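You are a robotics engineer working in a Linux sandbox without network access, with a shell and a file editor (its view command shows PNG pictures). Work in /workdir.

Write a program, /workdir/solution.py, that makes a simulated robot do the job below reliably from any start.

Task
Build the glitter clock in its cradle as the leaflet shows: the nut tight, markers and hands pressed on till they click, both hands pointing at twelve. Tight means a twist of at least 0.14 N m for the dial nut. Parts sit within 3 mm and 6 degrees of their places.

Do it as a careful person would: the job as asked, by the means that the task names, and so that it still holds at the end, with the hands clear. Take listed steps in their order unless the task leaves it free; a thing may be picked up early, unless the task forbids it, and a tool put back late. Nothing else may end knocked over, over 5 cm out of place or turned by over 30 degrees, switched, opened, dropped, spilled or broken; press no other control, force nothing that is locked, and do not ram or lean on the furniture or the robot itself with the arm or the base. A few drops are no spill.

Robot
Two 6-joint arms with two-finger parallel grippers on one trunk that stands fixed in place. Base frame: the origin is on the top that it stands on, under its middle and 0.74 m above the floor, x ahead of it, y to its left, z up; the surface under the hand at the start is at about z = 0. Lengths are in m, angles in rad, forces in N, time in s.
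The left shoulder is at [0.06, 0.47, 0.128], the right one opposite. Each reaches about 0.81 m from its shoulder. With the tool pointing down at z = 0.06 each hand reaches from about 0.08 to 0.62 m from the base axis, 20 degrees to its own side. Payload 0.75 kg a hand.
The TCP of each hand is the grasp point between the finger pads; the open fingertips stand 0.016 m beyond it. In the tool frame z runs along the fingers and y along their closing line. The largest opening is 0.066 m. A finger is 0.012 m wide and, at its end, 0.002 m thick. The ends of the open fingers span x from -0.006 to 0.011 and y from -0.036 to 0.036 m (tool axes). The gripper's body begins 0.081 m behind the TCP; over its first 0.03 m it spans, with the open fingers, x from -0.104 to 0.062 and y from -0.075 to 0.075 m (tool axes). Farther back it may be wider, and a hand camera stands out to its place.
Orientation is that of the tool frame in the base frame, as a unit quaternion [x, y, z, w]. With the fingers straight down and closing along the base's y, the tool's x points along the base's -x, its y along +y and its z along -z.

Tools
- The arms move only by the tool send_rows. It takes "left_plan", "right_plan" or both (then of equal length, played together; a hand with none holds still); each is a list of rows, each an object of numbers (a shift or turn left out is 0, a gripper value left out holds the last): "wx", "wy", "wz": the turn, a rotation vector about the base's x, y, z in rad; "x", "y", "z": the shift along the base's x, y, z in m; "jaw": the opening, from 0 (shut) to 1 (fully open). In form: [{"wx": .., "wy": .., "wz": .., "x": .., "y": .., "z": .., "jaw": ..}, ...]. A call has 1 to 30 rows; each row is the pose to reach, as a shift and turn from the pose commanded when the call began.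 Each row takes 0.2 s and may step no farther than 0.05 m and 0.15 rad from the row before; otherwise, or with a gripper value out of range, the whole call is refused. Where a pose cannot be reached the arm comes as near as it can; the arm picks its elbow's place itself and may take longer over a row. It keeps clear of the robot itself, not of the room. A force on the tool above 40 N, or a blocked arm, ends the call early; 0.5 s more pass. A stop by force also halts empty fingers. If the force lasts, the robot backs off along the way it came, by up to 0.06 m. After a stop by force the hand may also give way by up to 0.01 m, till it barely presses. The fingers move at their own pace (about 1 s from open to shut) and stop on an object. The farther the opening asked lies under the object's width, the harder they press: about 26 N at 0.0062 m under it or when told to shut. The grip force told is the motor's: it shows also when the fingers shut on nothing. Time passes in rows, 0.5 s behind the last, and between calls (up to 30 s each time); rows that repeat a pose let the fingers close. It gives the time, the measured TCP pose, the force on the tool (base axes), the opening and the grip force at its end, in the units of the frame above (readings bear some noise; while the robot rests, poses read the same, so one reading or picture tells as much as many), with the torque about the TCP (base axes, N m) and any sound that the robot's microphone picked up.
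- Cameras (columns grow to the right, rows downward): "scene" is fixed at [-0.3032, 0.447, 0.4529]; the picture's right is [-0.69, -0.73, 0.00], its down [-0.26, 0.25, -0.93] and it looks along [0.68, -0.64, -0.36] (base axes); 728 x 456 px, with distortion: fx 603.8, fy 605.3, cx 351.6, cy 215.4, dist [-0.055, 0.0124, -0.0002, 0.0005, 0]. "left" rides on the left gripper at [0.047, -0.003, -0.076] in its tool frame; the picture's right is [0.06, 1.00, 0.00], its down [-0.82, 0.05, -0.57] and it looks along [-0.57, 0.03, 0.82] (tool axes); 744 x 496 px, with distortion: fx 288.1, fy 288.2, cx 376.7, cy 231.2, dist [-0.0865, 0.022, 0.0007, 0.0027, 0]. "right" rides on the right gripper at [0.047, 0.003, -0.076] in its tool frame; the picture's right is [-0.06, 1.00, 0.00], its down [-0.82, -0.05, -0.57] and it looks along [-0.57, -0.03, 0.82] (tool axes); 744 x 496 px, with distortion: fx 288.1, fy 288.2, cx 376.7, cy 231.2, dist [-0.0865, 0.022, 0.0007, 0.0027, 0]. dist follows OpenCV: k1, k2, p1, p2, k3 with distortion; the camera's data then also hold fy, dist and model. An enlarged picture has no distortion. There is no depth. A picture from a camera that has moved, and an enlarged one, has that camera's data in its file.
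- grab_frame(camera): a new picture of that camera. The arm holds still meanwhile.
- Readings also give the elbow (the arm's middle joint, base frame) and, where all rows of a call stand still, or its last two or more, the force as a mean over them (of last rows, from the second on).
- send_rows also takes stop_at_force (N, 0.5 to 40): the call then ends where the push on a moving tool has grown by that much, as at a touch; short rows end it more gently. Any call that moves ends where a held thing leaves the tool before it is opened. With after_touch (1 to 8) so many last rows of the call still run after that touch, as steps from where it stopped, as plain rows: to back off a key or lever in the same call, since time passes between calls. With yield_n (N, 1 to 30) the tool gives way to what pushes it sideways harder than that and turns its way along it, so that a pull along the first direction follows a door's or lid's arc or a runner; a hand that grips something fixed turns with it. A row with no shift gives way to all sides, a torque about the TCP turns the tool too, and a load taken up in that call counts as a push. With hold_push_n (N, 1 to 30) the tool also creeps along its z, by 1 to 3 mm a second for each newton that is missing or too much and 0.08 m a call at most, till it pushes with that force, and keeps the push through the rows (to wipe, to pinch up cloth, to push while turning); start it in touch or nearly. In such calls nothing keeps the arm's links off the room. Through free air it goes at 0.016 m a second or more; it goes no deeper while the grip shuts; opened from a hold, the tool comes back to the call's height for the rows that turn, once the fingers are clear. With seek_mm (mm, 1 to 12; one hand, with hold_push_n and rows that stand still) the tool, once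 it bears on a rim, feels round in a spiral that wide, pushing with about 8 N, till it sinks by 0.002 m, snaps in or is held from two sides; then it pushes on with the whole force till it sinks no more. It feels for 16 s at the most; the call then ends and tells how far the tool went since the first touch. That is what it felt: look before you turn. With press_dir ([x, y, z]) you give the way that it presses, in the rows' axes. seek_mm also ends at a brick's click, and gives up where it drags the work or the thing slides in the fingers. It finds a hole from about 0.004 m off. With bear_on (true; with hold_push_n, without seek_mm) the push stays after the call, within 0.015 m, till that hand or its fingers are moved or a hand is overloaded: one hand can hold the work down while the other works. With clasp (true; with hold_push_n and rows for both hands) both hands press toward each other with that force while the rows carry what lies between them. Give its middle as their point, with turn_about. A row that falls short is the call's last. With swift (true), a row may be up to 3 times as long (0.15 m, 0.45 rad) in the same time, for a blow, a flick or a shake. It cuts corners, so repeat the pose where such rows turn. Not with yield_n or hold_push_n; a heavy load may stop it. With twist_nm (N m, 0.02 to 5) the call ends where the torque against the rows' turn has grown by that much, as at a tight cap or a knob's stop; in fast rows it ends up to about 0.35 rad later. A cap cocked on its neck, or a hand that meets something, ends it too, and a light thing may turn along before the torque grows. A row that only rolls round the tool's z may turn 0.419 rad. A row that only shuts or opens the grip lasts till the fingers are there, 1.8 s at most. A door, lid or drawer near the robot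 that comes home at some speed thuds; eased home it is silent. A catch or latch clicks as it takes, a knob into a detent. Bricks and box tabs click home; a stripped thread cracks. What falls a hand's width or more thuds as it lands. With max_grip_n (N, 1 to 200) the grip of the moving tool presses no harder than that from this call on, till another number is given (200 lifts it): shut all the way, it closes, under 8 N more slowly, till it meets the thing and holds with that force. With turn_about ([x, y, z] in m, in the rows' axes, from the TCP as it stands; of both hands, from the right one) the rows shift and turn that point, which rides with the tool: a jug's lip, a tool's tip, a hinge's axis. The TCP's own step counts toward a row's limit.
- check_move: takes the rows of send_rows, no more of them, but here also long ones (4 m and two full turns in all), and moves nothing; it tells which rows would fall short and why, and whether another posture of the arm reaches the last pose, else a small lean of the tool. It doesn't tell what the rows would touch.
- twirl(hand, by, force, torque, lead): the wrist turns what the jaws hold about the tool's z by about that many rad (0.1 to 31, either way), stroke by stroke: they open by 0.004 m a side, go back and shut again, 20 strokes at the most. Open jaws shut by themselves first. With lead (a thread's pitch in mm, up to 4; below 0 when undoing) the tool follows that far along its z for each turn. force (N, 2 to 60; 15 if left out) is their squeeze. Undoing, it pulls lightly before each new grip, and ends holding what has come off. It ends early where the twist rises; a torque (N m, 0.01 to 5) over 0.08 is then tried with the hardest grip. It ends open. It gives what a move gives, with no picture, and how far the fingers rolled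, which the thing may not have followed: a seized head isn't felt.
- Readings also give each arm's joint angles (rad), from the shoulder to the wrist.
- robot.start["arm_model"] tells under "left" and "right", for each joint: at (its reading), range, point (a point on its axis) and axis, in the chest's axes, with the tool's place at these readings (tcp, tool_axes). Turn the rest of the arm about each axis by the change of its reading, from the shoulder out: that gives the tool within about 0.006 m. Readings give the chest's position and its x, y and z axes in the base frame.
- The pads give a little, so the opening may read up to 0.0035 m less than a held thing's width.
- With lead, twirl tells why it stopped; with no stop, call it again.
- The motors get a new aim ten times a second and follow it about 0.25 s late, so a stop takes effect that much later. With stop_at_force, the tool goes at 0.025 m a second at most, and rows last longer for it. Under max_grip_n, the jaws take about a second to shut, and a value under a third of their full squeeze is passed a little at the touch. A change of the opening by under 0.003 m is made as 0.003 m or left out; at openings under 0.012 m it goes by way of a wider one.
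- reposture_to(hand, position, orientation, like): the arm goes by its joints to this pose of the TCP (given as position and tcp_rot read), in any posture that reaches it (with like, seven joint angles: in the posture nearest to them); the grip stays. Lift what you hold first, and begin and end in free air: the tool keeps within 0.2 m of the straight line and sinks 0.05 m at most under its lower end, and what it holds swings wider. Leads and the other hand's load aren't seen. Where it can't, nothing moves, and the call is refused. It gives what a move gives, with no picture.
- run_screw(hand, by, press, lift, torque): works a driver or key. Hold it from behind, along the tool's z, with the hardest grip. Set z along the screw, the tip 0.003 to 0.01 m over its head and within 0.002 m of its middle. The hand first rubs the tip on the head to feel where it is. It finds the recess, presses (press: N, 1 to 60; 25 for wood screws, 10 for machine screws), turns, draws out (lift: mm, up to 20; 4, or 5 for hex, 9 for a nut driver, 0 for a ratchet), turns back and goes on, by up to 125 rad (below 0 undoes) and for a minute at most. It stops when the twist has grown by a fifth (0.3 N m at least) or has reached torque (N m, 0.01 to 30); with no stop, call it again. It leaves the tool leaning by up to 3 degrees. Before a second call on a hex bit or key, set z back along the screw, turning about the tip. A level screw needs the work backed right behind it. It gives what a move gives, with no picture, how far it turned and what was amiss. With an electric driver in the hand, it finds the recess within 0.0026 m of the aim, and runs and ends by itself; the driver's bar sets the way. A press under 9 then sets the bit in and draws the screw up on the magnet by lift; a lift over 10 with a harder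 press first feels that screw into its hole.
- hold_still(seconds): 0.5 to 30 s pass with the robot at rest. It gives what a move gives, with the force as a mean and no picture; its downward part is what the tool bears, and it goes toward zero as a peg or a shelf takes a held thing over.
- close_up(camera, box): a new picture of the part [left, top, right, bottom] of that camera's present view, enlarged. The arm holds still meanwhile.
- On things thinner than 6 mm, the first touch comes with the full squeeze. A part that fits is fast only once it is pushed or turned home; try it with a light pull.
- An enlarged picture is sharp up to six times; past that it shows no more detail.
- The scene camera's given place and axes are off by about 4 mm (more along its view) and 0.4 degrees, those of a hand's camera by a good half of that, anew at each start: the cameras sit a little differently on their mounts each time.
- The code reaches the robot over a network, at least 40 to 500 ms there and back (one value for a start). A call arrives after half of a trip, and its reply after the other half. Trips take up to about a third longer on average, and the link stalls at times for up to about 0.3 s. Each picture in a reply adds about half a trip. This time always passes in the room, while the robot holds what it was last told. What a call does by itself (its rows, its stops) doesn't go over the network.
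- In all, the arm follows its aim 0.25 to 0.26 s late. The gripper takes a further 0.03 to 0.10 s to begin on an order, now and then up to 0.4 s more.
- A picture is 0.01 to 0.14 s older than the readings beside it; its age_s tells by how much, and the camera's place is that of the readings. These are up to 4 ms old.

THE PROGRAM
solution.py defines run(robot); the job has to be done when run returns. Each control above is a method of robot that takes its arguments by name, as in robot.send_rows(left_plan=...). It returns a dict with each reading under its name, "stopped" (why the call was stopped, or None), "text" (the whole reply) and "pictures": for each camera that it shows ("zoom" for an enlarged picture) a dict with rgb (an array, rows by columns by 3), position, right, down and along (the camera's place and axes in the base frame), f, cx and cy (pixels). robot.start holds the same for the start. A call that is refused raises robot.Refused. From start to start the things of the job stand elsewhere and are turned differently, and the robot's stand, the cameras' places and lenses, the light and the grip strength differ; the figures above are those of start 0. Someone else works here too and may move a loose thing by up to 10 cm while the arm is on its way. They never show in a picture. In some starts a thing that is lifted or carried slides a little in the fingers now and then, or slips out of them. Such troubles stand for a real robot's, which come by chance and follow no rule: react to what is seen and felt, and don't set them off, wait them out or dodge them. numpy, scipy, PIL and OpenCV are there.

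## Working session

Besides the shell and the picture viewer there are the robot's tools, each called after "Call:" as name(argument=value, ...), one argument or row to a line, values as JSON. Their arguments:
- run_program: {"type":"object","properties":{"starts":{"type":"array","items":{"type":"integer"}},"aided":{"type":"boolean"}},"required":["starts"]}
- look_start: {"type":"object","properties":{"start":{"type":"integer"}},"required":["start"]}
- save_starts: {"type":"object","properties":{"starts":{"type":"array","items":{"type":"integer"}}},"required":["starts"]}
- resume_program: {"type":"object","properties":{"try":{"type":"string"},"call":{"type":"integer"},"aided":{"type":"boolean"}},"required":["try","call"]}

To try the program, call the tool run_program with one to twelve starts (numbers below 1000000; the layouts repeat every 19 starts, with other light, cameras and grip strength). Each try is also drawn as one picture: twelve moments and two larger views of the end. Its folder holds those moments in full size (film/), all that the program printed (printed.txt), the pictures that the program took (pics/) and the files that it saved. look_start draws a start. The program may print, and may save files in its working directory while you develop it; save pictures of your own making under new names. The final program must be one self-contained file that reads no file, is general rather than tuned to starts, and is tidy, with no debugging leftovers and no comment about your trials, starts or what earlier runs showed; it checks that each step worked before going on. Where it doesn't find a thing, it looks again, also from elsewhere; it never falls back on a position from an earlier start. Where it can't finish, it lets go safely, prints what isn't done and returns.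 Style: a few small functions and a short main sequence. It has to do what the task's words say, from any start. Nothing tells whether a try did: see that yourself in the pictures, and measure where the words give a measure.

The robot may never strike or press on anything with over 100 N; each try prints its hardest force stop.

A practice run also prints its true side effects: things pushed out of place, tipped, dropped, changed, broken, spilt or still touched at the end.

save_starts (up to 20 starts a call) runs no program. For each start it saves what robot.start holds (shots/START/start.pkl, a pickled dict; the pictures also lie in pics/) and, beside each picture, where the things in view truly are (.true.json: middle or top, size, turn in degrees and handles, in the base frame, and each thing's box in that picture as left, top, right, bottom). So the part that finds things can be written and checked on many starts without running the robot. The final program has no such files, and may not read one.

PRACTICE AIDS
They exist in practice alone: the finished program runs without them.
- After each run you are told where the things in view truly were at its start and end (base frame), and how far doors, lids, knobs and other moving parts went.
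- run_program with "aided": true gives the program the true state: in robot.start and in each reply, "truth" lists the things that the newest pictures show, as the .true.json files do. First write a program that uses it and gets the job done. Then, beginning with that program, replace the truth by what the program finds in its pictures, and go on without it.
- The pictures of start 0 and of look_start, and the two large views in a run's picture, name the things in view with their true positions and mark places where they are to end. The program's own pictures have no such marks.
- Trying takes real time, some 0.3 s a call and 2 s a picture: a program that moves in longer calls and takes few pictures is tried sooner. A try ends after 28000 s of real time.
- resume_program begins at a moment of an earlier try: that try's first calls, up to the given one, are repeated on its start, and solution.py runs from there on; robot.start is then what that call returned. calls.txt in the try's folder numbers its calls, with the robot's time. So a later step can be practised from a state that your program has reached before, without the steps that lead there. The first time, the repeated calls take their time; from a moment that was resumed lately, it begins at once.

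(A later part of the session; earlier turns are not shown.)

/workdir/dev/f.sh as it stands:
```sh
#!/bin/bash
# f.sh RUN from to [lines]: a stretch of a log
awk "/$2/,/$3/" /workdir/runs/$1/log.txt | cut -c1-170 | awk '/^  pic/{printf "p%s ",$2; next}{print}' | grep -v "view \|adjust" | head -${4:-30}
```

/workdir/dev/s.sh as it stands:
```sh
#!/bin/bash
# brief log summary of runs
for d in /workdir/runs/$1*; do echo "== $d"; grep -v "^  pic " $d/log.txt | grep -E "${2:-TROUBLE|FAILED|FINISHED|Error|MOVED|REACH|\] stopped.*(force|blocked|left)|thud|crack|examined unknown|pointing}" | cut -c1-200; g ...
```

Call:
run_program(
  starts=[19,21,23,24,25,26,27,28],
  aided=true,
)

```text
start 19: the program ran to its end; ended at 2273 s after 1187 calls; force stops 0; side effects: none; picture: runs/054_start19/film.png
truly, at the start (base frame, m): clock cradle middle [0.404, -0.241, 0.021], turned -178.0 degrees; clock movement middle [0.113, -0.256, 0.024], turned -76.0 degrees; glitter clock dial middle [0.408, -0.454, 0.05], turned -84.0 degrees; dial nut middle [0.437, -0.04, 0.005], turned -122.0 degrees; small hour marker middle [0.192, 0.111, 0.007], turned 105.0 degrees; small hour marker middle [0.308, 0.033, 0.012], turned -90.0 degrees; large hour marker middle [0.308, 0.078, 0.012], turned -90.0 degrees; small hour marker middle [0.353, 0.033, 0.012], turned -90.0 degrees; small hour marker middle [0.263, -0.012, 0.012], turned -90.0 degrees; large hour marker middle [0.308, -0.057, 0.012], turned -90.0 degrees; small hour marker middle [0.236, -0.134, 0.007], turned 20.0 degrees; small hour marker middle [0.308, -0.012, 0.012], turned -90.0 degrees; large hour marker middle [0.317, -0.142, 0.008], turned 90.0 degrees; small hour marker middle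 [0.482, 0.024, 0.007], turned -17.0 degrees; small hour marker middle [0.278, -0.198, 0.007], turned -131.0 degrees; large hour marker middle [0.113, -0.051, 0.008], turned 40.0 degrees
truly, at the end (base frame, m): clock cradle middle [0.4, -0.239, 0.021], turned 177.0 degrees; clock movement middle [0.399, -0.244, 0.053], turned 177.0 degrees; glitter clock dial middle [0.399, -0.239, 0.047], turned 177.0 degrees; dial nut middle [0.4, -0.239, 0.056], turned -90.0 degrees; small hour marker middle [0.455, -0.275, 0.055], turned 66.0 degrees; small hour marker middle [0.435, -0.183, 0.055], turned 123.0 degrees; large hour marker middle [0.465, -0.242, 0.055], turned -36.0 degrees; small hour marker middle [0.458, -0.209, 0.055], turned -84.0 degrees; small hour marker middle [0.369, -0.18, 0.055], turned 128.0 degrees; large hour marker middle [0.403, -0.173, 0.055], turned 115.0 degrees; small hour marker middle [0.34, -0.269, 0.055], turned -94.0 degrees; small hour marker middle [0.344, -0.203, 0.055], turned 179.0 degrees; large hour marker middle [0.396, -0.305, 0.055], turned 40.0 degrees; small hour marker middle [0.429, -0.298, 0.055], turned -23.0 degrees; small hour marker middle [0.363, -0.294, 0.055], turned 66.0 degrees; large hour marker middle [0.333, -0.235, 0.055], turned 84.0 degrees
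Trouble with the marker at 12: the large marker is no longer where it was

start 21: the program ran to its end; ended at 1474 s after 778 calls; force stops 0; side effects: none; picture: runs/054_start21/film.png
truly, at the start (base frame, m): clock cradle middle [0.303, -0.224, 0.021], turned 167.0 degrees; clock movement middle [0.104, -0.326, 0.024], turned 115.0 degrees; glitter clock dial middle [0.256, -0.463, 0.05], turned -79.0 degrees; dial nut middle [0.39, -0.089, 0.005], turned -15.0 degrees; small hour marker middle [0.061, -0.077, 0.007], turned -115.0 degrees; small hour marker middle [0.258, -0.017, 0.012], turned -90.0 degrees; large hour marker middle [0.258, 0.028, 0.012], turned -90.0 degrees; small hour marker middle [0.303, -0.017, 0.012], turned -90.0 degrees; small hour marker middle [0.117, -0.125, 0.007], turned -106.0 degrees; large hour marker middle [0.258, -0.107, 0.012], turned -90.0 degrees; small hour marker middle [0.138, -0.215, 0.007], turned 48.0 degrees; small hour marker middle [0.258, -0.062, 0.012], turned -90.0 degrees; large hour marker middle [0.384, -0.049, 0.008], turned 153.0 degrees; small hour marker middle [0.345, 0.011, 0.007], turned -67.0 degrees; small hour marker middle [0.303, -0.107, 0.012], turned -90.0 degrees; large hour marker middle [0.213, -0.017, 0.012], turned -90.0 degrees
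truly, at the end (base frame, m): clock cradle middle [0.298, -0.223, 0.021], turned 160.0 degrees; clock movement middle [0.196, -0.226, 0.039], turned -129.0 degrees; glitter clock dial middle [0.194, -0.225, 0.032], turned -130.0 degrees; dial nut middle [0.191, -0.223, 0.041], turned -39.0 degrees; small hour marker middle [0.061, -0.077, 0.007], turned -115.0 degrees; small hour marker middle [0.256, -0.019, 0.012], turned -90.0 degrees; large hour marker middle [0.234, -0.172, 0.043], turned -44.0 degrees; small hour marker middle [0.301, -0.019, 0.012], turned -90.0 degrees; small hour marker middle [0.211, -0.284, 0.057], turned 78.0 degrees; large hour marker middle [0.239, -0.264, 0.062], turned 9.0 degrees; small hour marker middle [0.191, -0.239, 0.047], turned -146.0 degrees; large hour marker middle [0.145, -0.183, 0.017], turned 52.0 degrees; small hour marker middle [0.345, 0.011, 0.007], turned -67.0 degrees; small hour marker middle [0.161, -0.278, 0.044], turned -28.0 degrees; large hour marker middle [0.149, -0.274, 0.036], turned -149.0 degrees; hour hand middle [0.393, 0.002, 0.004], turned 113.0 degrees
Trouble with the marker at 2: the small marker has not clicked
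Trouble with the marker at 2: the dial is no longer where it was
Trouble with the marker at 2: the dial is no longer where it was
Trouble with the marker at 2: the dial cannot be made out
Trouble with the marker at 2: the dial cannot be made out
Trouble with the marker at 2: the dial cannot be made out

start 23: the program ran to its end; ended at 1893 s after 1049 calls; force stops 0; side effects: none; picture: runs/054_start23/film.png
truly, at the start (base frame, m): clock cradle middle [0.379, -0.234, 0.021], turned -104.0 degrees; clock movement middle [0.198, -0.255, 0.024], turned -63.0 degrees; glitter clock dial middle [0.419, -0.422, 0.05], turned -85.0 degrees; dial nut middle [0.456, -0.083, 0.005], turned -92.0 degrees; small hour marker middle [0.088, 0.029, 0.007], turned 68.0 degrees; small hour marker middle [0.308, 0.034, 0.012], turned -90.0 degrees; large hour marker middle [0.308, 0.079, 0.012], turned -90.0 degrees; small hour marker middle [0.476, -0.042, 0.007], turned -105.0 degrees; small hour marker middle [0.263, -0.011, 0.012], turned -90.0 degrees; large hour marker middle [0.308, -0.056, 0.012], turned -90.0 degrees; small hour marker middle [0.164, -0.171, 0.007], turned -105.0 degrees; small hour marker middle [0.308, -0.011, 0.012], turned -90.0 degrees; large hour marker middle [0.416, -0.11, 0.008], turned -4.0 degrees; small hour marker middle [0.353, 0.079, 0.012], turned -90.0 degrees; small hour marker middle [0.38, -0.122, 0.007], turned -173.0 degrees; large hour marker middle [0.12, -0.035, 0.008], turned -131.0 degrees
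truly, at the end (base frame, m): clock cradle middle [0.376, -0.235, 0.021], turned -106.0 degrees; clock movement middle [0.38, -0.237, 0.053], turned -106.0 degrees; glitter clock dial middle [0.375, -0.235, 0.047], turned -107.0 degrees; dial nut middle [0.375, -0.235, 0.056], turned 88.0 degrees; small hour marker middle [0.311, -0.25, 0.055], turned -15.0 degrees; small hour marker middle [0.36, -0.171, 0.055], turned 122.0 degrees; large hour marker middle [0.395, -0.172, 0.055], turned 139.0 degrees; small hour marker middle [0.44, -0.22, 0.055], turned -146.0 degrees; small hour marker middle [0.327, -0.28, 0.055], turned 142.0 degrees; large hour marker middle [0.356, -0.298, 0.055], turned -109.0 degrees; small hour marker middle [0.42, -0.284, 0.055], turned 69.0 degrees; small hour marker middle [0.39, -0.3, 0.055], turned -170.0 degrees; large hour marker middle [0.312, -0.216, 0.055], turned 10.0 degrees; small hour marker middle [0.424, -0.19, 0.055], turned -50.0 degrees; small hour marker middle [0.33, -0.187, 0.055], turned 45.0 degrees; large hour marker middle [0.439, -0.255, 0.055], turned -49.0 degrees
Trouble with the minute hand: the minute hand is no longer where it was

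start 24: the program ran to its end; ended at 2524 s after 1178 calls; force stops 0; side effects: none; picture: runs/054_start24/film.png
truly, at the start (base frame, m): clock cradle middle [0.368, -0.194, 0.021], turned -90.0 degrees; clock movement middle [0.225, -0.426, 0.024], turned -25.0 degrees; glitter clock dial middle [0.4, -0.463, 0.05], turned -69.0 degrees; dial nut middle [0.497, -0.039, 0.005], turned -17.0 degrees; small hour marker middle [0.256, 0.082, 0.012], turned -88.0 degrees; small hour marker middle [0.303, 0.039, 0.012], turned -88.0 degrees; large hour marker middle [0.301, 0.084, 0.012], turned -88.0 degrees; small hour marker middle [0.348, 0.04, 0.012], turned -88.0 degrees; small hour marker middle [0.26, -0.008, 0.012], turned -88.0 degrees; large hour marker middle [0.306, -0.051, 0.012], turned -88.0 degrees; small hour marker middle [0.252, -0.105, 0.007], turned -43.0 degrees; small hour marker middle [0.305, -0.006, 0.012], turned -88.0 degrees; large hour marker middle [0.457, -0.081, 0.008], turned -56.0 degrees; small hour marker middle [0.346, 0.085, 0.012], turned -88.0 degrees; small hour marker middle [0.351, -0.049, 0.012], turned -88.0 degrees; large hour marker middle [0.258, 0.037, 0.012], turned -88.0 degrees
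truly, at the end (base frame, m): clock cradle middle [0.365, -0.196, 0.021], turned -91.0 degrees; clock movement middle [0.37, -0.196, 0.053], turned -90.0 degrees; glitter clock dial middle [0.365, -0.197, 0.047], turned -90.0 degrees; dial nut middle [0.365, -0.196, 0.056], turned -11.0 degrees; small hour marker middle [0.422, -0.163, 0.055], turned -104.0 degrees; small hour marker middle [0.308, -0.23, 0.055], turned 164.0 degrees; large hour marker middle [0.365, -0.131, 0.055], turned -126.0 degrees; small hour marker middle [0.332, -0.14, 0.055], turned 154.0 degrees; small hour marker middle [0.399, -0.254, 0.055], turned -44.0 degrees; large hour marker middle [0.431, -0.196, 0.055], turned -101.0 degrees; small hour marker middle [0.423, -0.229, 0.055], turned 171.0 degrees; small hour marker middle [0.333, -0.254, 0.055], turned 8.0 degrees; large hour marker middle [0.299, -0.197, 0.055], turned -133.0 degrees; small hour marker middle [0.398, -0.139, 0.055], turned 47.0 degrees; small hour marker middle [0.308, -0.164, 0.055], turned 168.0 degrees; large hour marker middle [0.366, -0.263, 0.055], turned 175.0 degrees
Trouble with the movement: the movement has slipped out of the fingers
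Trouble with the movement: the movement cannot be made out
Trouble with the minute hand's direction: the minute hand does not point at twelve
Trouble with the minute hand's direction: the minute hand does not point at twelve
Trouble with the minute hand's direction: the minute hand does not point at twelve

start 25: the program ran to its end; ended at 2090 s after 1167 calls; force stops 0; side effects: none; picture: runs/054_start25/film.png
truly, at the start (base frame, m): clock cradle middle [0.268, -0.194, 0.021], turned -90.0 degrees; clock movement middle [0.171, -0.347, 0.024], turned -84.0 degrees; glitter clock dial middle [0.332, -0.414, 0.05], turned -89.0 degrees; dial nut middle [0.376, -0.106, 0.005], turned 87.0 degrees; small hour marker middle [0.168, 0.054, 0.012], turned -85.0 degrees; small hour marker middle [0.217, 0.013, 0.012], turned -85.0 degrees; large hour marker middle [0.213, 0.058, 0.012], turned -85.0 degrees; small hour marker middle [0.262, 0.017, 0.012], turned -85.0 degrees; small hour marker middle [0.176, -0.036, 0.012], turned -85.0 degrees; large hour marker middle [0.225, -0.076, 0.012], turned -85.0 degrees; small hour marker middle [0.221, -0.032, 0.012], turned -85.0 degrees; large hour marker middle [0.266, -0.027, 0.012], turned -85.0 degrees; small hour marker middle [0.258, 0.062, 0.012], turned -85.0 degrees; large hour marker middle [0.172, 0.009, 0.012], turned -85.0 degrees; hour hand middle [0.372, -0.006, 0.004], turned 66.0 degrees; minute hand middle [0.344, 0.045, 0.004], turned -103.0 degrees
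truly, at the end (base frame, m): clock cradle middle [0.267, -0.196, 0.021], turned -95.0 degrees; clock movement middle [0.271, -0.197, 0.053], turned -95.0 degrees; glitter clock dial middle [0.266, -0.196, 0.047], turned -95.0 degrees; dial nut middle [0.266, -0.196, 0.056], turned 77.0 degrees; small hour marker middle [0.326, -0.169, 0.055], turned -54.0 degrees; small hour marker middle [0.206, -0.224, 0.055], turned -148.0 degrees; large hour marker middle [0.272, -0.131, 0.055], turned -106.0 degrees; small hour marker middle [0.239, -0.136, 0.055], turned -109.0 degrees; small hour marker middle [0.32, -0.234, 0.055], turned -156.0 degrees; large hour marker middle [0.332, -0.202, 0.055], turned 31.0 degrees; small hour marker middle [0.228, -0.25, 0.055], turned -59.0 degrees; small hour marker middle [0.212, -0.158, 0.055], turned 167.0 degrees; large hour marker middle [0.26, -0.262, 0.055], turned 54.0 degrees; small hour marker middle [0.304, -0.142, 0.055], turned 84.0 degrees; small hour marker middle [0.294, -0.256, 0.055], turned 159.0 degrees; large hour marker middle [0.2, -0.19, 0.055], turned 167.0 degrees
Trouble with the movement: the movement is no longer where it was
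Trouble with the minute hand's direction: the minute hand does not point at twelve
Trouble with the minute hand's direction: the minute hand does not point at twelve
Trouble with the minute hand's direction: the minute hand does not point at twelve
Trouble with the minute hand's direction: the minute hand does not point at twelve
Trouble with the minute hand's direction: the minute hand does not point at twelve
Trouble with the minute hand's direction: the minute hand does not point at twelve

start 26: the program ran to its end; ended at 2069 s after 1052 calls; force stops 0; side effects: none; picture: runs/054_start26/film.png
truly, at the start (base frame, m): clock cradle middle [0.368, -0.194, 0.021], turned -90.0 degrees; clock movement middle [0.196, -0.216, 0.024], turned 93.0 degrees; glitter clock dial middle [0.323, -0.382, 0.05], turned -93.0 degrees; dial nut middle [0.481, -0.098, 0.005], turned 26.0 degrees; small hour marker middle [0.189, -0.051, 0.007], turned 157.0 degrees; small hour marker middle [0.308, 0.034, 0.012], turned -90.0 degrees; large hour marker middle [0.308, 0.079, 0.012], turned -90.0 degrees; small hour marker middle [0.353, 0.034, 0.012], turned -90.0 degrees; small hour marker middle [0.263, -0.011, 0.012], turned -90.0 degrees; large hour marker middle [0.261, -0.159, 0.008], turned 175.0 degrees; small hour marker middle [0.206, -0.141, 0.007], turned 97.0 degrees; small hour marker middle [0.308, -0.011, 0.012], turned -90.0 degrees; large hour marker middle [0.264, -0.106, 0.008], turned -171.0 degrees; small hour marker middle [0.443, 0.093, 0.007], turned -154.0 degrees; small hour marker middle [0.413, -0.044, 0.007], turned 131.0 degrees; large hour marker middle [0.144, -0.057, 0.008], turned -40.0 degrees
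truly, at the end (base frame, m): clock cradle middle [0.367, -0.193, 0.021], turned -91.0 degrees; clock movement middle [0.371, -0.192, 0.053], turned -91.0 degrees; glitter clock dial middle [0.366, -0.192, 0.047], turned -91.0 degrees; dial nut middle [0.366, -0.192, 0.056], turned -2.0 degrees; small hour marker middle [0.398, -0.25, 0.055], turned 104.0 degrees; small hour marker middle [0.31, -0.158, 0.055], turned 128.0 degrees; large hour marker middle [0.368, -0.126, 0.055], turned -159.0 degrees; small hour marker middle [0.334, -0.134, 0.055], turned 179.0 degrees; small hour marker middle [0.332, -0.249, 0.055], turned 128.0 degrees; large hour marker middle [0.432, -0.194, 0.055], turned -60.0 degrees; small hour marker middle [0.423, -0.226, 0.055], turned -146.0 degrees; small hour marker middle [0.308, -0.224, 0.055], turned -122.0 degrees; large hour marker middle [0.365, -0.258, 0.055], turned 164.0 degrees; small hour marker middle [0.424, -0.16, 0.055], turned 77.0 degrees; small hour marker middle [0.4, -0.136, 0.055], turned -77.0 degrees; large hour marker middle [0.3, -0.191, 0.055], turned -62.0 degrees
Trouble with putting on the nut: the nut has slipped out of the fingers
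Trouble with the marker at 2: the dial is no longer where it was

start 27: the program ran to its end; ended at 2412 s after 1121 calls; force stops 0; side effects: none; picture: runs/054_start27/film.png
truly, at the start (base frame, m): clock cradle middle [0.401, -0.193, 0.021], turned -159.0 degrees; clock movement middle [0.25, -0.206, 0.024], turned -105.0 degrees; glitter clock dial middle [0.351, -0.457, 0.05], turned -106.0 degrees; dial nut middle [0.422, -0.066, 0.005], turned 115.0 degrees; small hour marker middle [0.17, -0.03, 0.007], turned 93.0 degrees; small hour marker middle [0.308, 0.034, 0.012], turned -90.0 degrees; large hour marker middle [0.308, 0.079, 0.012], turned -90.0 degrees; small hour marker middle [0.353, 0.034, 0.012], turned -90.0 degrees; small hour marker middle [0.263, -0.011, 0.012], turned -90.0 degrees; large hour marker middle [0.24, -0.098, 0.008], turned -94.0 degrees; small hour marker middle [0.244, -0.267, 0.007], turned -19.0 degrees; small hour marker middle [0.308, -0.011, 0.012], turned -90.0 degrees; large hour marker middle [0.44, -0.011, 0.008], turned 125.0 degrees; small hour marker middle [0.517, 0.076, 0.007], turned 153.0 degrees; small hour marker middle [0.38, -0.063, 0.007], turned 43.0 degrees; large hour marker middle [0.15, 0.056, 0.008], turned 51.0 degrees
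truly, at the end (base frame, m): clock cradle middle [0.399, -0.194, 0.021], turned -162.0 degrees; clock movement middle [0.401, -0.199, 0.053], turned -162.0 degrees; glitter clock dial middle [0.399, -0.194, 0.047], turned -162.0 degrees; dial nut middle [0.399, -0.194, 0.056], turned 55.0 degrees; small hour marker middle [0.355, -0.242, 0.055], turned -43.0 degrees; small hour marker middle [0.444, -0.145, 0.055], turned -160.0 degrees; large hour marker middle [0.462, -0.174, 0.055], turned -28.0 degrees; small hour marker middle [0.464, -0.208, 0.055], turned 54.0 degrees; small hour marker middle [0.335, -0.18, 0.055], turned -55.0 degrees; large hour marker middle [0.419, -0.257, 0.055], turned 165.0 degrees; small hour marker middle [0.385, -0.258, 0.055], turned 148.0 degrees; small hour marker middle [0.35, -0.149, 0.055], turned -178.0 degrees; large hour marker middle [0.379, -0.131, 0.055], turned 124.0 degrees; small hour marker middle [0.448, -0.238, 0.055], turned 101.0 degrees; small hour marker middle [0.413, -0.129, 0.055], turned -124.0 degrees; large hour marker middle [0.336, -0.214, 0.055], turned 34.0 degrees

start 28: the program ran to its end; ended at 2244 s after 1084 calls; force stops 0; side effects: none; picture: runs/054_start28/film.png
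truly, at the start (base frame, m): clock cradle middle [0.406, -0.217, 0.021], turned 64.0 degrees; clock movement middle [0.24, -0.389, 0.024], turned 173.0 degrees; glitter clock dial middle [0.388, -0.481, 0.05], turned -83.0 degrees; dial nut middle [0.455, -0.046, 0.005], turned 125.0 degrees; small hour marker middle [0.263, 0.078, 0.012], turned -90.0 degrees; small hour marker middle [0.308, 0.033, 0.012], turned -90.0 degrees; large hour marker middle [0.308, 0.078, 0.012], turned -90.0 degrees; small hour marker middle [0.353, 0.033, 0.012], turned -90.0 degrees; small hour marker middle [0.263, -0.012, 0.012], turned -90.0 degrees; large hour marker middle [0.308, -0.057, 0.012], turned -90.0 degrees; small hour marker middle [0.284, -0.188, 0.007], turned 105.0 degrees; small hour marker middle [0.308, -0.012, 0.012], turned -90.0 degrees; large hour marker middle [0.353, -0.012, 0.012], turned -90.0 degrees; small hour marker middle [0.41, 0.08, 0.007], turned 122.0 degrees; small hour marker middle [0.353, -0.057, 0.012], turned -90.0 degrees; large hour marker middle [0.263, 0.033, 0.012], turned -90.0 degrees
truly, at the end (base frame, m): clock cradle middle [0.407, -0.217, 0.021], turned 33.0 degrees; clock movement middle [0.405, -0.213, 0.053], turned 34.0 degrees; glitter clock dial middle [0.408, -0.217, 0.047], turned 33.0 degrees; dial nut middle [0.408, -0.217, 0.056], turned -51.0 degrees; small hour marker middle [0.342, -0.221, 0.055], turned 122.0 degrees; small hour marker middle [0.411, -0.283, 0.055], turned 178.0 degrees; large hour marker middle [0.353, -0.253, 0.055], turned -120.0 degrees; small hour marker middle [0.378, -0.276, 0.055], turned -112.0 degrees; small hour marker middle [0.438, -0.158, 0.055], turned 143.0 degrees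; large hour marker middle [0.372, -0.162, 0.055], turned 125.0 degrees; small hour marker middle [0.404, -0.151, 0.055], turned 16.0 degrees; small hour marker middle [0.474, -0.214, 0.055], turned -100.0 degrees; large hour marker middle [0.444, -0.272, 0.055], turned -144.0 degrees; small hour marker middle [0.349, -0.187, 0.055], turned 43.0 degrees; small hour marker middle [0.467, -0.247, 0.055], turned -100.0 degrees; large hour marker middle [0.463, -0.181, 0.055], turned -2.0 degrees
Trouble with the movement: the movement cannot be made out
Trouble with tightening the nut: the dial is no longer where it was
```

```bash
cd /workdir; bash dev/s.sh 054 "TROUBLE|FAILED|FINISHED|Error|MOVED|REACH|\] stopped.*(force|blocked|left)|thud|crack|examined unknown|CRAMPED" | cut -c1-150; bash dev/f.sh 054_start21 "STEP the marker at 2 0" "STEP the marker at 2 3" 60 | grep -v recognise
```

```text
== /workdir/runs/054_start19
TROUBLE the marker at 12 the large marker is no longer where it was
FINISHED 2272.9 1187
STEP clear 0 t 2269.6 call 1186
== /workdir/runs/054_start21
TROUBLE the marker at 2 the small marker has not clicked
TROUBLE the marker at 2 the dial is no longer where it was
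  CRAMPED 14.0 [23, 14, 21, 27, 32, 43]
  examined unknown [ 69.5 -76.3   8.0] 0 0.31
  examined unknown [218.5 -114.8  13.0] 0 0.18
  examined unknown [310.1 -117.0  12.9] 0 0.25
TROUBLE the marker at 2 the dial is no longer where it was
TROUBLE the marker at 2 the dial cannot be made out
TROUBLE the marker at 2 the dial cannot be made out
TROUBLE the marker at 2 the dial cannot be made out
FAILED the marker at 2
STEP clear 0 t 1468.5 call 777
== /workdir/runs/054_start23
  examined unknown [313.2 -213.0  59.8] 0 0.13
  CRAMPED 2.6 [22, 3, 8, 14, 16, 16]
  CRAMPED 7.9 [45, 21, 8, 14, 16, 16]
  CRAMPED 1.2 [42, 16, 1, 1, 1, 1]
TROUBLE the minute hand the minute hand is no longer where it was
  [956 send_rows] REACH ['left hand out of reach, approached as far as the arm can: row 5 (row 5: the arm is stretched; short by 0.006 m and 0.0 rad)'
FINISHED 1892.7 1049
STEP clear 0 t 1889.5 call 1048
== /workdir/runs/054_start24
  [86 send_rows] stopped in row 6 (right hand): the held thing left the tool; the commanded pose is now the measured one []
TROUBLE the movement the movement has slipped out of the fingers
  [104 send_rows] None ['heard: thud']
TROUBLE the movement the movement cannot be made out
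  MOVED movement [369.8 -192.0   0.0] [175.2  22.2  -0.5] 0.5909245737651125 151.2766908838688
  CRAMPED 10.0 [58, 34, 11, 10, 14, 14]
  CRAMPED 2.0 [4, 2, 6, 11, 15, 15]
TROUBLE the minute hand's direction the minute hand does not point at twelve
TROUBLE the minute hand's direction the minute hand does not point at twelve
TROUBLE the minute hand's direction the minute hand does not point at twelve
FINISHED 2524.2 1178
STEP clear 0 t 2520.4 call 1177
== /workdir/runs/054_start25
TROUBLE the movement the movement is no longer where it was
  MOVED movement [166.6 -348.3   0.1] [202.1 -366.2  -2.4] 0.6701646616366003 158.15886014623766
  CRAMPED 8.2 [13, 8, 14, 14, 14, 14]
  CRAMPED 1.4 [10, 3, 2, 1, 1, 1]
  CRAMPED 3.7 [6, 4, 10, 13, 17, 26]
  CRAMPED 3.9 [7, 4, 10, 13, 17, 26]
TROUBLE the minute hand's direction the minute hand does not point at twelve
TROUBLE the minute hand's direction the minute hand does not point at twelve
TROUBLE the minute hand's direction the minute hand does not point at twelve
TROUBLE the minute hand's direction the minute hand does not point at twelve
TROUBLE the minute hand's direction the minute hand does not point at twelve
TROUBLE the minute hand's direction the minute hand does not point at twelve
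FAILED the minute hand's direction
STEP clear 0 t 2085.8 call 1166
== /workdir/runs/054_start26
  [142 send_rows] stopped in row 9 (right hand): the held thing left the tool; the commanded pose is now the measured one []
TROUBLE putting on the nut the nut has slipped out of the fingers
TROUBLE the marker at 2 the dial is no longer where it was
FINISHED 2068.8 1052
STEP clear 0 t 2065.2 call 1051
== /workdir/runs/054_start27
  CRAMPED 2.0 [5, 2, 3, 3, 3, 3]
  CRAMPED 0.1 [15, 0, 0, 0, 0, 0]
FINISHED 2411.4 1121
STEP clear 0 t 2407.7 call 1120
== /workdir/runs/054_start28
TROUBLE the movement the movement cannot be made out
  MOVED movement [247.5 -389.6   0.0] [327.2 -385.5  -1.6] 0.6262687883102551 127.75883281529204
  CRAMPED 7.6 [9, 8, 10, 10, 10, 11]
TROUBLE tightening the nut the dial is no longer where it was
  CRAMPED 24.2 [68, 44, 24, 34, 69, 67]
  CRAMPED 1.5 [2, 14, 24, 32, 67, 68]
FINISHED 2243.5 1084
STEP clear 0 t 2239.8 call 1083
STEP the marker at 2 0 t 862.2 call 448
  examined lying small marker [142.2 -218.1   7.9] -44 0.68
  plan lying small marker right 4.5 0.2
  plan lying small marker right 9.3 0.2
  plan lying small marker left inf 8.0
  plan lying small marker left 21.3 8.0
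p146    hover [ -0.0  -0.8  -0.1  -0.8   1.4   1.0] 0.97
   down [  0.2   1.7   1.9   2.6   1.8  -3.3]
   gripped 0.0113 [ -0.3  -0.1  -0.1   1.8   2.5   1.9]
p147    hold [  0.1   0.1  -0.1   0.6  -8.8  -8.4] 0.94 0.0113
p148    hold [ -0.4   0.0   0.1   0.3  12.6  -2.9] 0.65 0.0113
   lower [ -0.3   0.0   2.3  -2.5   3.4  -0.5] [ -1.0  -1.4  -0.4]
  examined small marker [160.8 -59.4   9.4] -140 0.69
  plan small marker right 1.9 0.0
p153    hover [  0.3   0.1   0.2  -1.3   2.2   4.6] 0.76
   down [ -0.5   0.2  -0.5  -1.4  -1.8   2.6]
   gripped 0.0115 [ -0.6   0.5  -0.3  -1.3  -1.9   0.6]
p154    hold [ -0.2   0.2  -0.2   1.3  29.4  -2.4] 0.71 0.0115
p155    hold [ -0.4   0.2  -0.1  -2.5  12.7  -1.6] 0.94 0.0115
p156    sight [ -0.3  -0.3  -0.0  -1.5  -1.4  -3.8] 0.64 96
p157    hold [ -0.1  -0.1  -0.1  -6.1   3.6   3.0] 0.98 0.0115
p158    sight [  0.1   0.2  -0.1  -2.2  -0.9   1.1] 0.63 78
   lower [  2.9   2.0   3.8  15.9 -13.9  -1.0] [  0.7   1.6  -0.1]
p159    hold [ -0.9  -0.0  -0.0  -0.1 -14.7   0.6] 0.28 0.0116
   pressed 0 2.1 False
p160    sight [ -0.1  -0.1   0.0   1.4   1.4   1.5] 0.61 126
   lower [  2.0   1.9   3.3  12.5  -7.3   2.2] [ -1.5  -1.1   1.1]
p161    sight [  0.3  -0.0   0.1  -0.8  -2.0  -3.0] 0.61 121
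   lower [  0.7   2.7   3.3   8.1  -9.3  -1.7] [ -0.3  -1.0   1.0]
p162    sight [  0.1   0.2   0.1  -0.6  -1.2  -1.9] 0.63 130
   lower [  1.9   0.5   0.6   5.2  -8.7  -0.8] [ -0.6  -0.3  -0.3]
TROUBLE the marker at 2 the small marker has not clicked
p163 p164 p165 p166 p167 p168 p169 p170 STEP the marker at 2 1 t 1066.1 call 555
  examined small marker in a pocket [310.0 -116.9  12.8] -117 0.75
  plan small marker in a pocket right 2.5 0.6
p175    hover [ -0.5   0.0   0.1  -1.7  -1.4   1.1] 0.85
   down [ -1.2   0.1   1.0  -3.0  -0.9   0.6]
   gripped 0.0116 [ -1.1   0.8   1.2   1.4  -1.0   3.4]
p176    hold [ -0.5  -0.1  -0.2  -2.4   7.7  -1.5] 0.89 0.0116
p177    hold [  0.7   0.1   0.2   0.2  -1.4   1.4] 0.28 0.0116
p178    sight [ -0.7  -0.1   0.1   1.8  -0.7  20.9] 0.42 25
p179    hold [ -1.2   0.1  -0.2   0.8   2.5   2.3] 0.35 0.0116
p180    sight [ -0.5  -0.0   0.3  -0.8  -3.6   3.5] 0.36 21
   lower [ -0.8   0.5   2.0   7.4   2.5  -1.5] [  2.5   3.5  15.5]
p181    hold [  0.5  -0.0   0.1   0.0  -0.9  -0.1] 0.03 0.0116
   pressed 0 7.3 False
p182    sight [ -0.7   0.3  -0.0   0.0  -0.0  -3.9] 0.02 2
TROUBLE the marker at 2 the dial is no longer where it was
  offset [ 12.6  -1.8]
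p202 p203 p204 STEP the marker at 2 2 t 1224.1 call 641
p205 p206 p207 p208   measured dial [291.0 -236.0  49.0] 165.0 0.86
p209 p210   CRAMPED 14.0 [23, 14, 21, 27, 32, 43]
  examined unknown [ 69.5 -76.3   8.0] 0 0.31
```

```bash
cd /workdir/dev; python3 o.py 054_start21 4 400 157 158 159 160 161 162 167 178 180 181 182 206
```

```text
(no output)
```

View /tmp/m1.png

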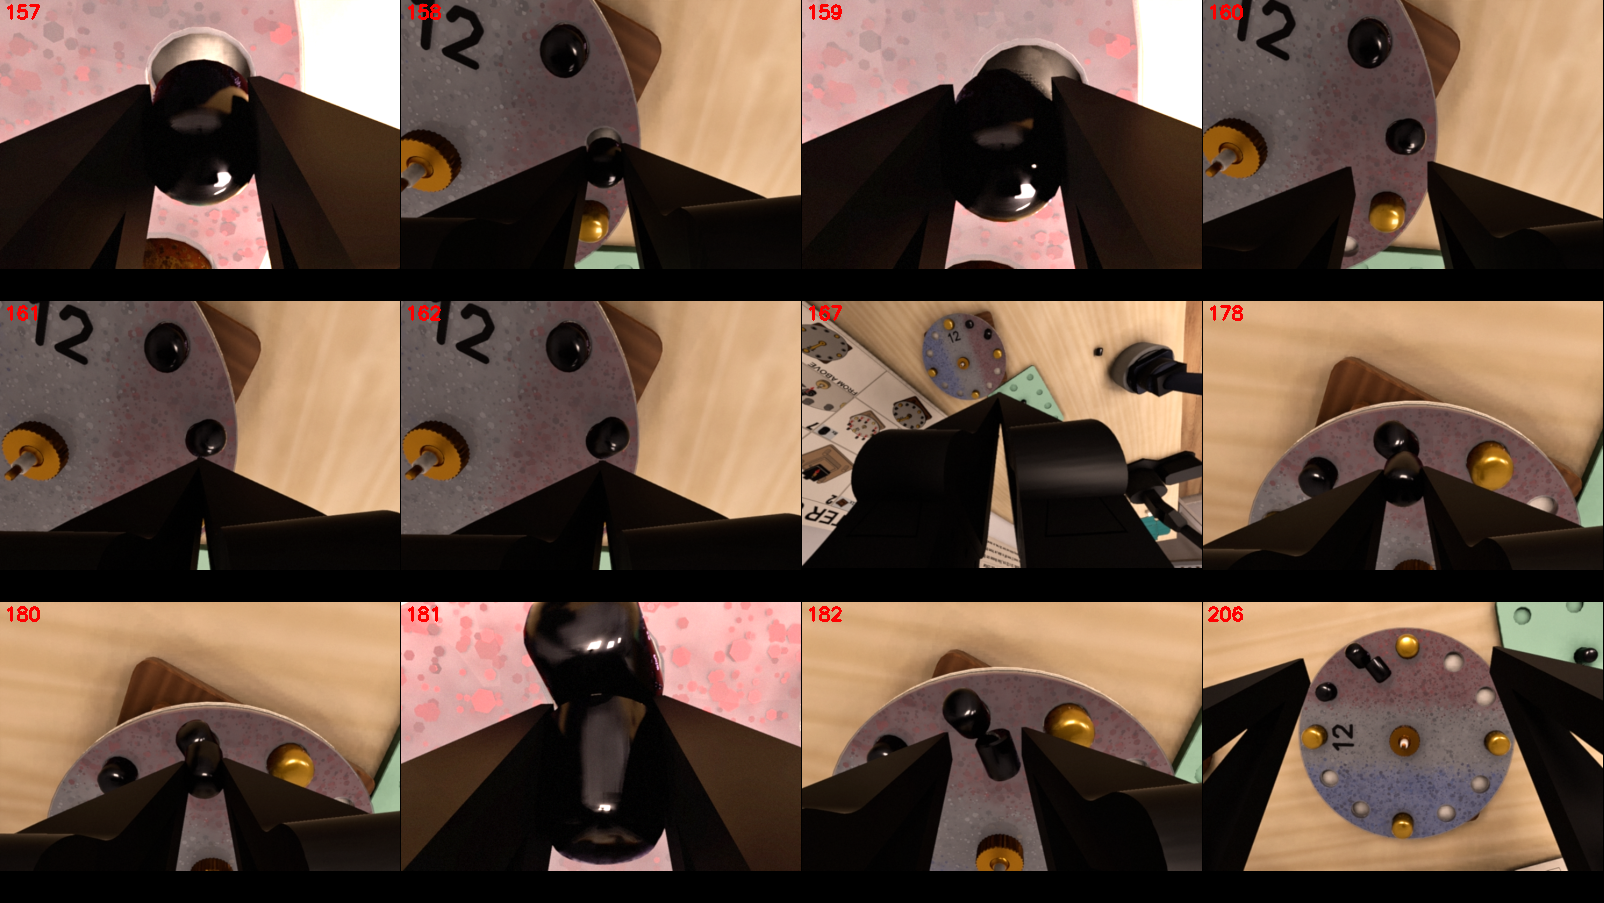

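```bash
cd /workdir/dev; cat > ins2.py <<'E'
import re,glob,sys,numpy as np
rows=[]
for d in sorted(sum((glob.glob(f'/workdir/runs/{r}_*') for r in sys.argv[1:]),[])):
    L=open(d+'/log.txt').read().split('\n'); step=''
    for i,l in enumerate(L):
        if l.startswith('STEP'): step=l[5:25]
        if l.startswith('   lower'): low=np.array(re.findall(r'-?[\d.]+',l),float)
        if l.startswith('   hold'): h=l
        if l.startswith('   pressed'):
            t,dep,sn=l.split()[1:]; rest=[]
            for m in L[i+1:]:
                if m.startswith(('STEP','   pressed','TROUBLE')): break
                rest.append(m)
            rows.append((d[-11:],step,int(t),float(dep),sn=='True',np.hypot(*low[:2]),low[2],h.split(']')[1].split()[0],'again' if m.startswith('   pressed') else m[:7] if m.startswith('TROUBLE') else sum(x.startswith('   lower') for x in rest)))
for kind in ('marker','hand'):
    R=[r for r in rows if kind in r[1]]; S=[r for r in R if r[4]]
    print(kind,len(R),'snapped',len(S),'lateral',np.percentile([r[5] for r in S],[50,75,90,97,100]).round(1),'z',np.percentile([r[6] for r in S],[0,10,50,90,97,100]).round(1))
    for r in R:
        if not r[4]: print('  ',r[0],r[1],'try',r[2],'depth',r[3],'lat %.1f z %.1f'%r[5:7],'match',r[7],r[8])
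E
python3 ins2.py 049 051 054
```

```text
marker 191 snapped 144 lateral [0.6 0.9 1.2 1.6 2.4] z [0.1 1.1 1.9 2.9 4.2 5.4]
   049_start15 the marker at 12 0 t try 27 depth 0.1 lat 1.2 z 4.9 match 0.77 again
   049_start16 the marker at 3 0 t  try 27 depth 4.2 lat 0.8 z 3.8 match 0.39 1
   049_start16 the marker at 6 0 t  try 27 depth 4.6 lat 0.4 z 0.6 match 0.39 1
   049_start16 the marker at 5 0 t  try 27 depth 3.3 lat 0.4 z 4.1 match 0.53 2
   049_start16 the marker at 8 0 t  try 27 depth 6.0 lat 0.7 z 0.3 match 0.98 1
   049_start16 the marker at 10 0 t try 27 depth -0.2 lat 2.3 z 5.2 match 0.8 again
   049_start16 the marker at 10 0 t try 29 depth 2.6 lat 0.1 z 2.4 match 0.78 1
   049_start17 the marker at 1 0 t  try 27 depth 0.3 lat 1.3 z 4.7 match 0.96 again
   049_start17 the marker at 1 0 t  try 29 depth 1.0 lat 3.3 z 5.0 match 0.43 again
   049_start17 the marker at 1 0 t  try 31 depth 5.1 lat 0.9 z 2.7 match 0.86 1
   049_start17 the marker at 5 0 t  try 27 depth 0.4 lat 1.7 z 4.6 match 0.98 again
   049_start17 the marker at 10 0 t try 27 depth 4.1 lat 0.5 z 3.5 match 0.47 1
   049_start18 the marker at 2 0 t  try 27 depth -0.6 lat 1.5 z 5.6 match 0.98 again
   051_start19 the marker at 2 0 t  try 0 depth 0.4 lat 0.8 z 4.6 match 1.02 again
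   051_start22 the marker at 3 0 t  try 0 depth 4.3 lat 0.5 z 3.6 match 0.35 1
   051_start22 the marker at 4 0 t  try 0 depth 5.7 lat 0.4 z 3.1 match 0.72 2
   051_start22 the marker at 5 0 t  try 0 depth 0.3 lat 1.9 z 4.7 match 1.04 again
   051_start22 the marker at 8 0 t  try 0 depth -0.5 lat 2.6 z 5.5 match 0.92 again
   051_start22 the marker at 11 0 t try 0 depth -0.2 lat 0.7 z 5.2 match 0.88 again
   051_start22 the marker at 11 0 t try 1 depth -0.0 lat 2.6 z 5.2 match 0.4 again
   051_start23 the marker at 12 0 t try 0 depth -0.4 lat 2.4 z 5.4 match 0.83 again
   051_start23 the marker at 6 0 t  try 0 depth 4.0 lat 2.0 z 4.3 match 0.49 1
   051_start23 the marker at 9 0 t  try 0 depth 3.8 lat 0.2 z 1.3 match 0.71 TROUBLE
   054_start19 the marker at 3 0 t  try 0 depth -0.0 lat 1.6 z 5.0 match 0.43 again
   054_start19 the marker at 2 0 t  try 0 depth -0.6 lat 2.3 z 5.6 match 0.98 again
   054_start19 the marker at 5 0 t  try 0 depth -0.5 lat 1.5 z 5.5 match 1.04 again
   054_start19 the marker at 8 0 t  try 0 depth 2.8 lat 1.3 z 2.5 match 0.38 3
   054_start19 the marker at 10 0 t try 0 depth -0.9 lat 1.9 z 5.9 match 0.98 again
   054_start19 the marker at 11 0 t try 0 depth -0.9 lat 1.5 z 5.9 match 0.64 again
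   054_start21 the marker at 2 0 t  try 0 depth 2.1 lat 3.5 z 3.8 match 0.28 TROUBLE
   054_start21 the marker at 2 1 t  try 0 depth 7.3 lat 0.9 z 2.0 match 0.03 TROUBLE
   054_start21 the marker at 2 2 t  try 0 depth 9.8 lat 0.7 z -3.3 match 0.37 TROUBLE
   054_start23 the marker at 4 0 t  try 0 depth 4.7 lat 0.3 z 2.0 match 1.01 1
   054_start23 the marker at 5 0 t  try 0 depth 5.2 lat 1.2 z 1.9 match 0.97 1
   054_start23 the marker at 7 0 t  try 0 depth 4.4 lat 0.6 z 1.7 match 0.87 1
   054_start24 the marker at 7 0 t  try 0 depth 0.7 lat 0.7 z 4.3 match 1.0 again
   054_start24 the marker at 10 0 t try 0 depth 0.6 lat 1.0 z 4.4 match 1.0 again
   054_start25 the marker at 3 0 t  try 0 depth 4.3 lat 2.9 z 3.1 match 0.34 2
   054_start26 the marker at 3 0 t  try 0 depth -0.1 lat 1.9 z 5.1 match 0.69 again
   054_start26 the marker at 3 0 t  try 1 depth 4.1 lat 2.3 z 1.3 match 0.34 1
   054_start27 the marker at 5 0 t  try 0 depth 0.1 lat 1.7 z 4.9 match 0.79 again
   054_start27 the marker at 7 0 t  try 0 depth 5.7 lat 0.4 z 3.3 match 0.91 1
   054_start27 the marker at 8 0 t  try 0 depth 2.8 lat 0.9 z 2.2 match 0.87 1
   054_start28 the marker at 3 0 t  try 0 depth -1.2 lat 1.3 z 6.2 match 0.57 again
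   054_start28 the marker at 8 0 t  try 0 depth 0.6 lat 1.0 z 4.4 match 0.91 again
   054_start28 the marker at 10 0 t try 0 depth -0.7 lat 1.6 z 5.7 match 0.92 again
   054_start28 the marker at 10 0 t try 1 depth 2.6 lat 0.5 z 2.4 match 0.52 2
hand 22 snapped 17 lateral [0.5 0.6 1.1 1.3 1.4] z [-0.8  0.2  0.6  2.   4.3  6.3]
   049_start16 the minute hand 0 t  try 27 depth 1.4 lat 1.5 z 4.4 match 0.49 TROUBLE
   051_start22 the hour hand 0 t 18 try 0 depth 6.4 lat 1.6 z 7.0 match 0.84 1
   054_start25 the minute hand 0 t  try 0 depth 4.5 lat 2.5 z 4.3 match 0.36 again
   054_start25 the minute hand 0 t  try 1 depth 7.2 lat 1.4 z 0.3 match 0.35 1
   054_start28 the minute hand 0 t  try 0 depth 0.6 lat 0.9 z 5.2 match 0.31 again
```

```bash
cd /workdir; bash dev/f.sh 054_start28 "STEP tightening the nut 0" "STEP the marker at 12" 70 | cut -c1-140;  bash dev/f.sh 054_start26 "STEP the marker at 2 0" "STEP the marker at 2 1" 70 | tail -7
```

```text
STEP tightening the nut 0 t 446.4 call 211
p74    sight [ -0.5  -0.5   0.3   0.1   0.9   1.2] 0.66 243
   stroke 4.4 0 [ -0.8  -0.5  14.2]
p75    sight [  0.6   0.4  -0.1   0.1   0.7   0.6] 0.63 209
   stroke 8.9 0 [ -0.6   0.2  16.2]
p76    sight [ -0.1   0.3   0.0  -0.7   0.1   2.3] 0.63 206
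   stroke 13.3 0 [  0.6   0.6  17.3]
p77    sight [  0.2   0.3   0.2   0.2  -0.1 -22.6] 0.64 211
   stroke 17.7 0 [  0.3   0.3  16.9]
p78    sight [ -0.2   0.2  -0.3   0.4   0.0  -9.1] 0.63 212
   stroke 22.1 0 [ -0.1  -0.1  16.9]
p79    sight [ -0.0   0.1   0.1  -0.3  -0.1  -2.7] 0.64 211
   stroke 26.6 0 [ -0.0  -0.1  16.9]
p80    sight [  0.4  -0.2   0.1  -0.4   0.4   9.5] 0.64 207
   stroke 31.0 0 [  0.3  -0.1  14.8]
p81    sight [  0.4   0.4   0.1   0.4  -0.3   2.9] 0.64 207
   stroke 35.4 0 [  0.0   0.4  14.7]
p82    sight [  0.2  -0.1  -0.4  -0.2   0.1  -2.1] 0.64 207
   stroke 39.8 0 [ -0.7  -0.0  15.8]
p83    sight [ -0.3   1.2  -0.0   0.2   0.1  12.5] 0.0 1
TROUBLE tightening the nut the dial is no longer where it was
p84 p85 p86 p87 p88 p89 p90 p91 STEP tightening the nut 1 t 638.5 call 292
p92 p93 p94 p95   measured dial [416.0 -222.9  42.5] 36.6 0.91
p96    sight [  0.2  -0.2  -0.3   0.8  -1.4   0.1] 0.64 228
  [304 send_rows] stopped in row 2 (right hand): the torque grew by the amount asked; the commanded pose is now the measured one []
   stroke 0.1 0 [  0.9   0.3  18.7]
p97    sight [  0.6   0.8  -0.2   0.5  -0.4 -34.2] 0.62 202
    twist 0.25 0.0208
    twist 0.13 0.0202
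   stroke 0.4 0.25 [ -0.5  -1.1  15.8]
p98    sight [ -0.2  -0.6   0.2   1.6   0.3 -40.0] 0.62 202
    twist 0.27 0.0205
    twist 0.17 0.0205
   stroke 0.7 0.27 [ -0.5   0.2  16.5]
  cpu 12.8
CHECKPOINT s04 call 330 t 713.4
STEP the marker at 12 0 t 713.4 call 330
p174    sight [  0.3  -0.1  -0.2   0.6   0.0 -14.0] 0.22 13
p175    hold [  0.4  -0.0   0.0   1.3   4.4   0.2] 0.93 0.0116
p176    sight [  0.1  -0.1  -0.2   0.5  -0.0   0.3] 0.09 5
TROUBLE the marker at 2 the dial is no longer where it was
p177 p178 p179 p180 p181 p182 p183 p184 p185    hold [ -0.2  -0.1  -0.0  -1.8  -4.3  -0.7] 0.68 0.0116
   lower [  0.3   0.3   0.7  -0.7   0.5   0.5] [ -0.4  -2.5  -1.6]
STEP the marker at 2 1 t 1246.8 call 622
```

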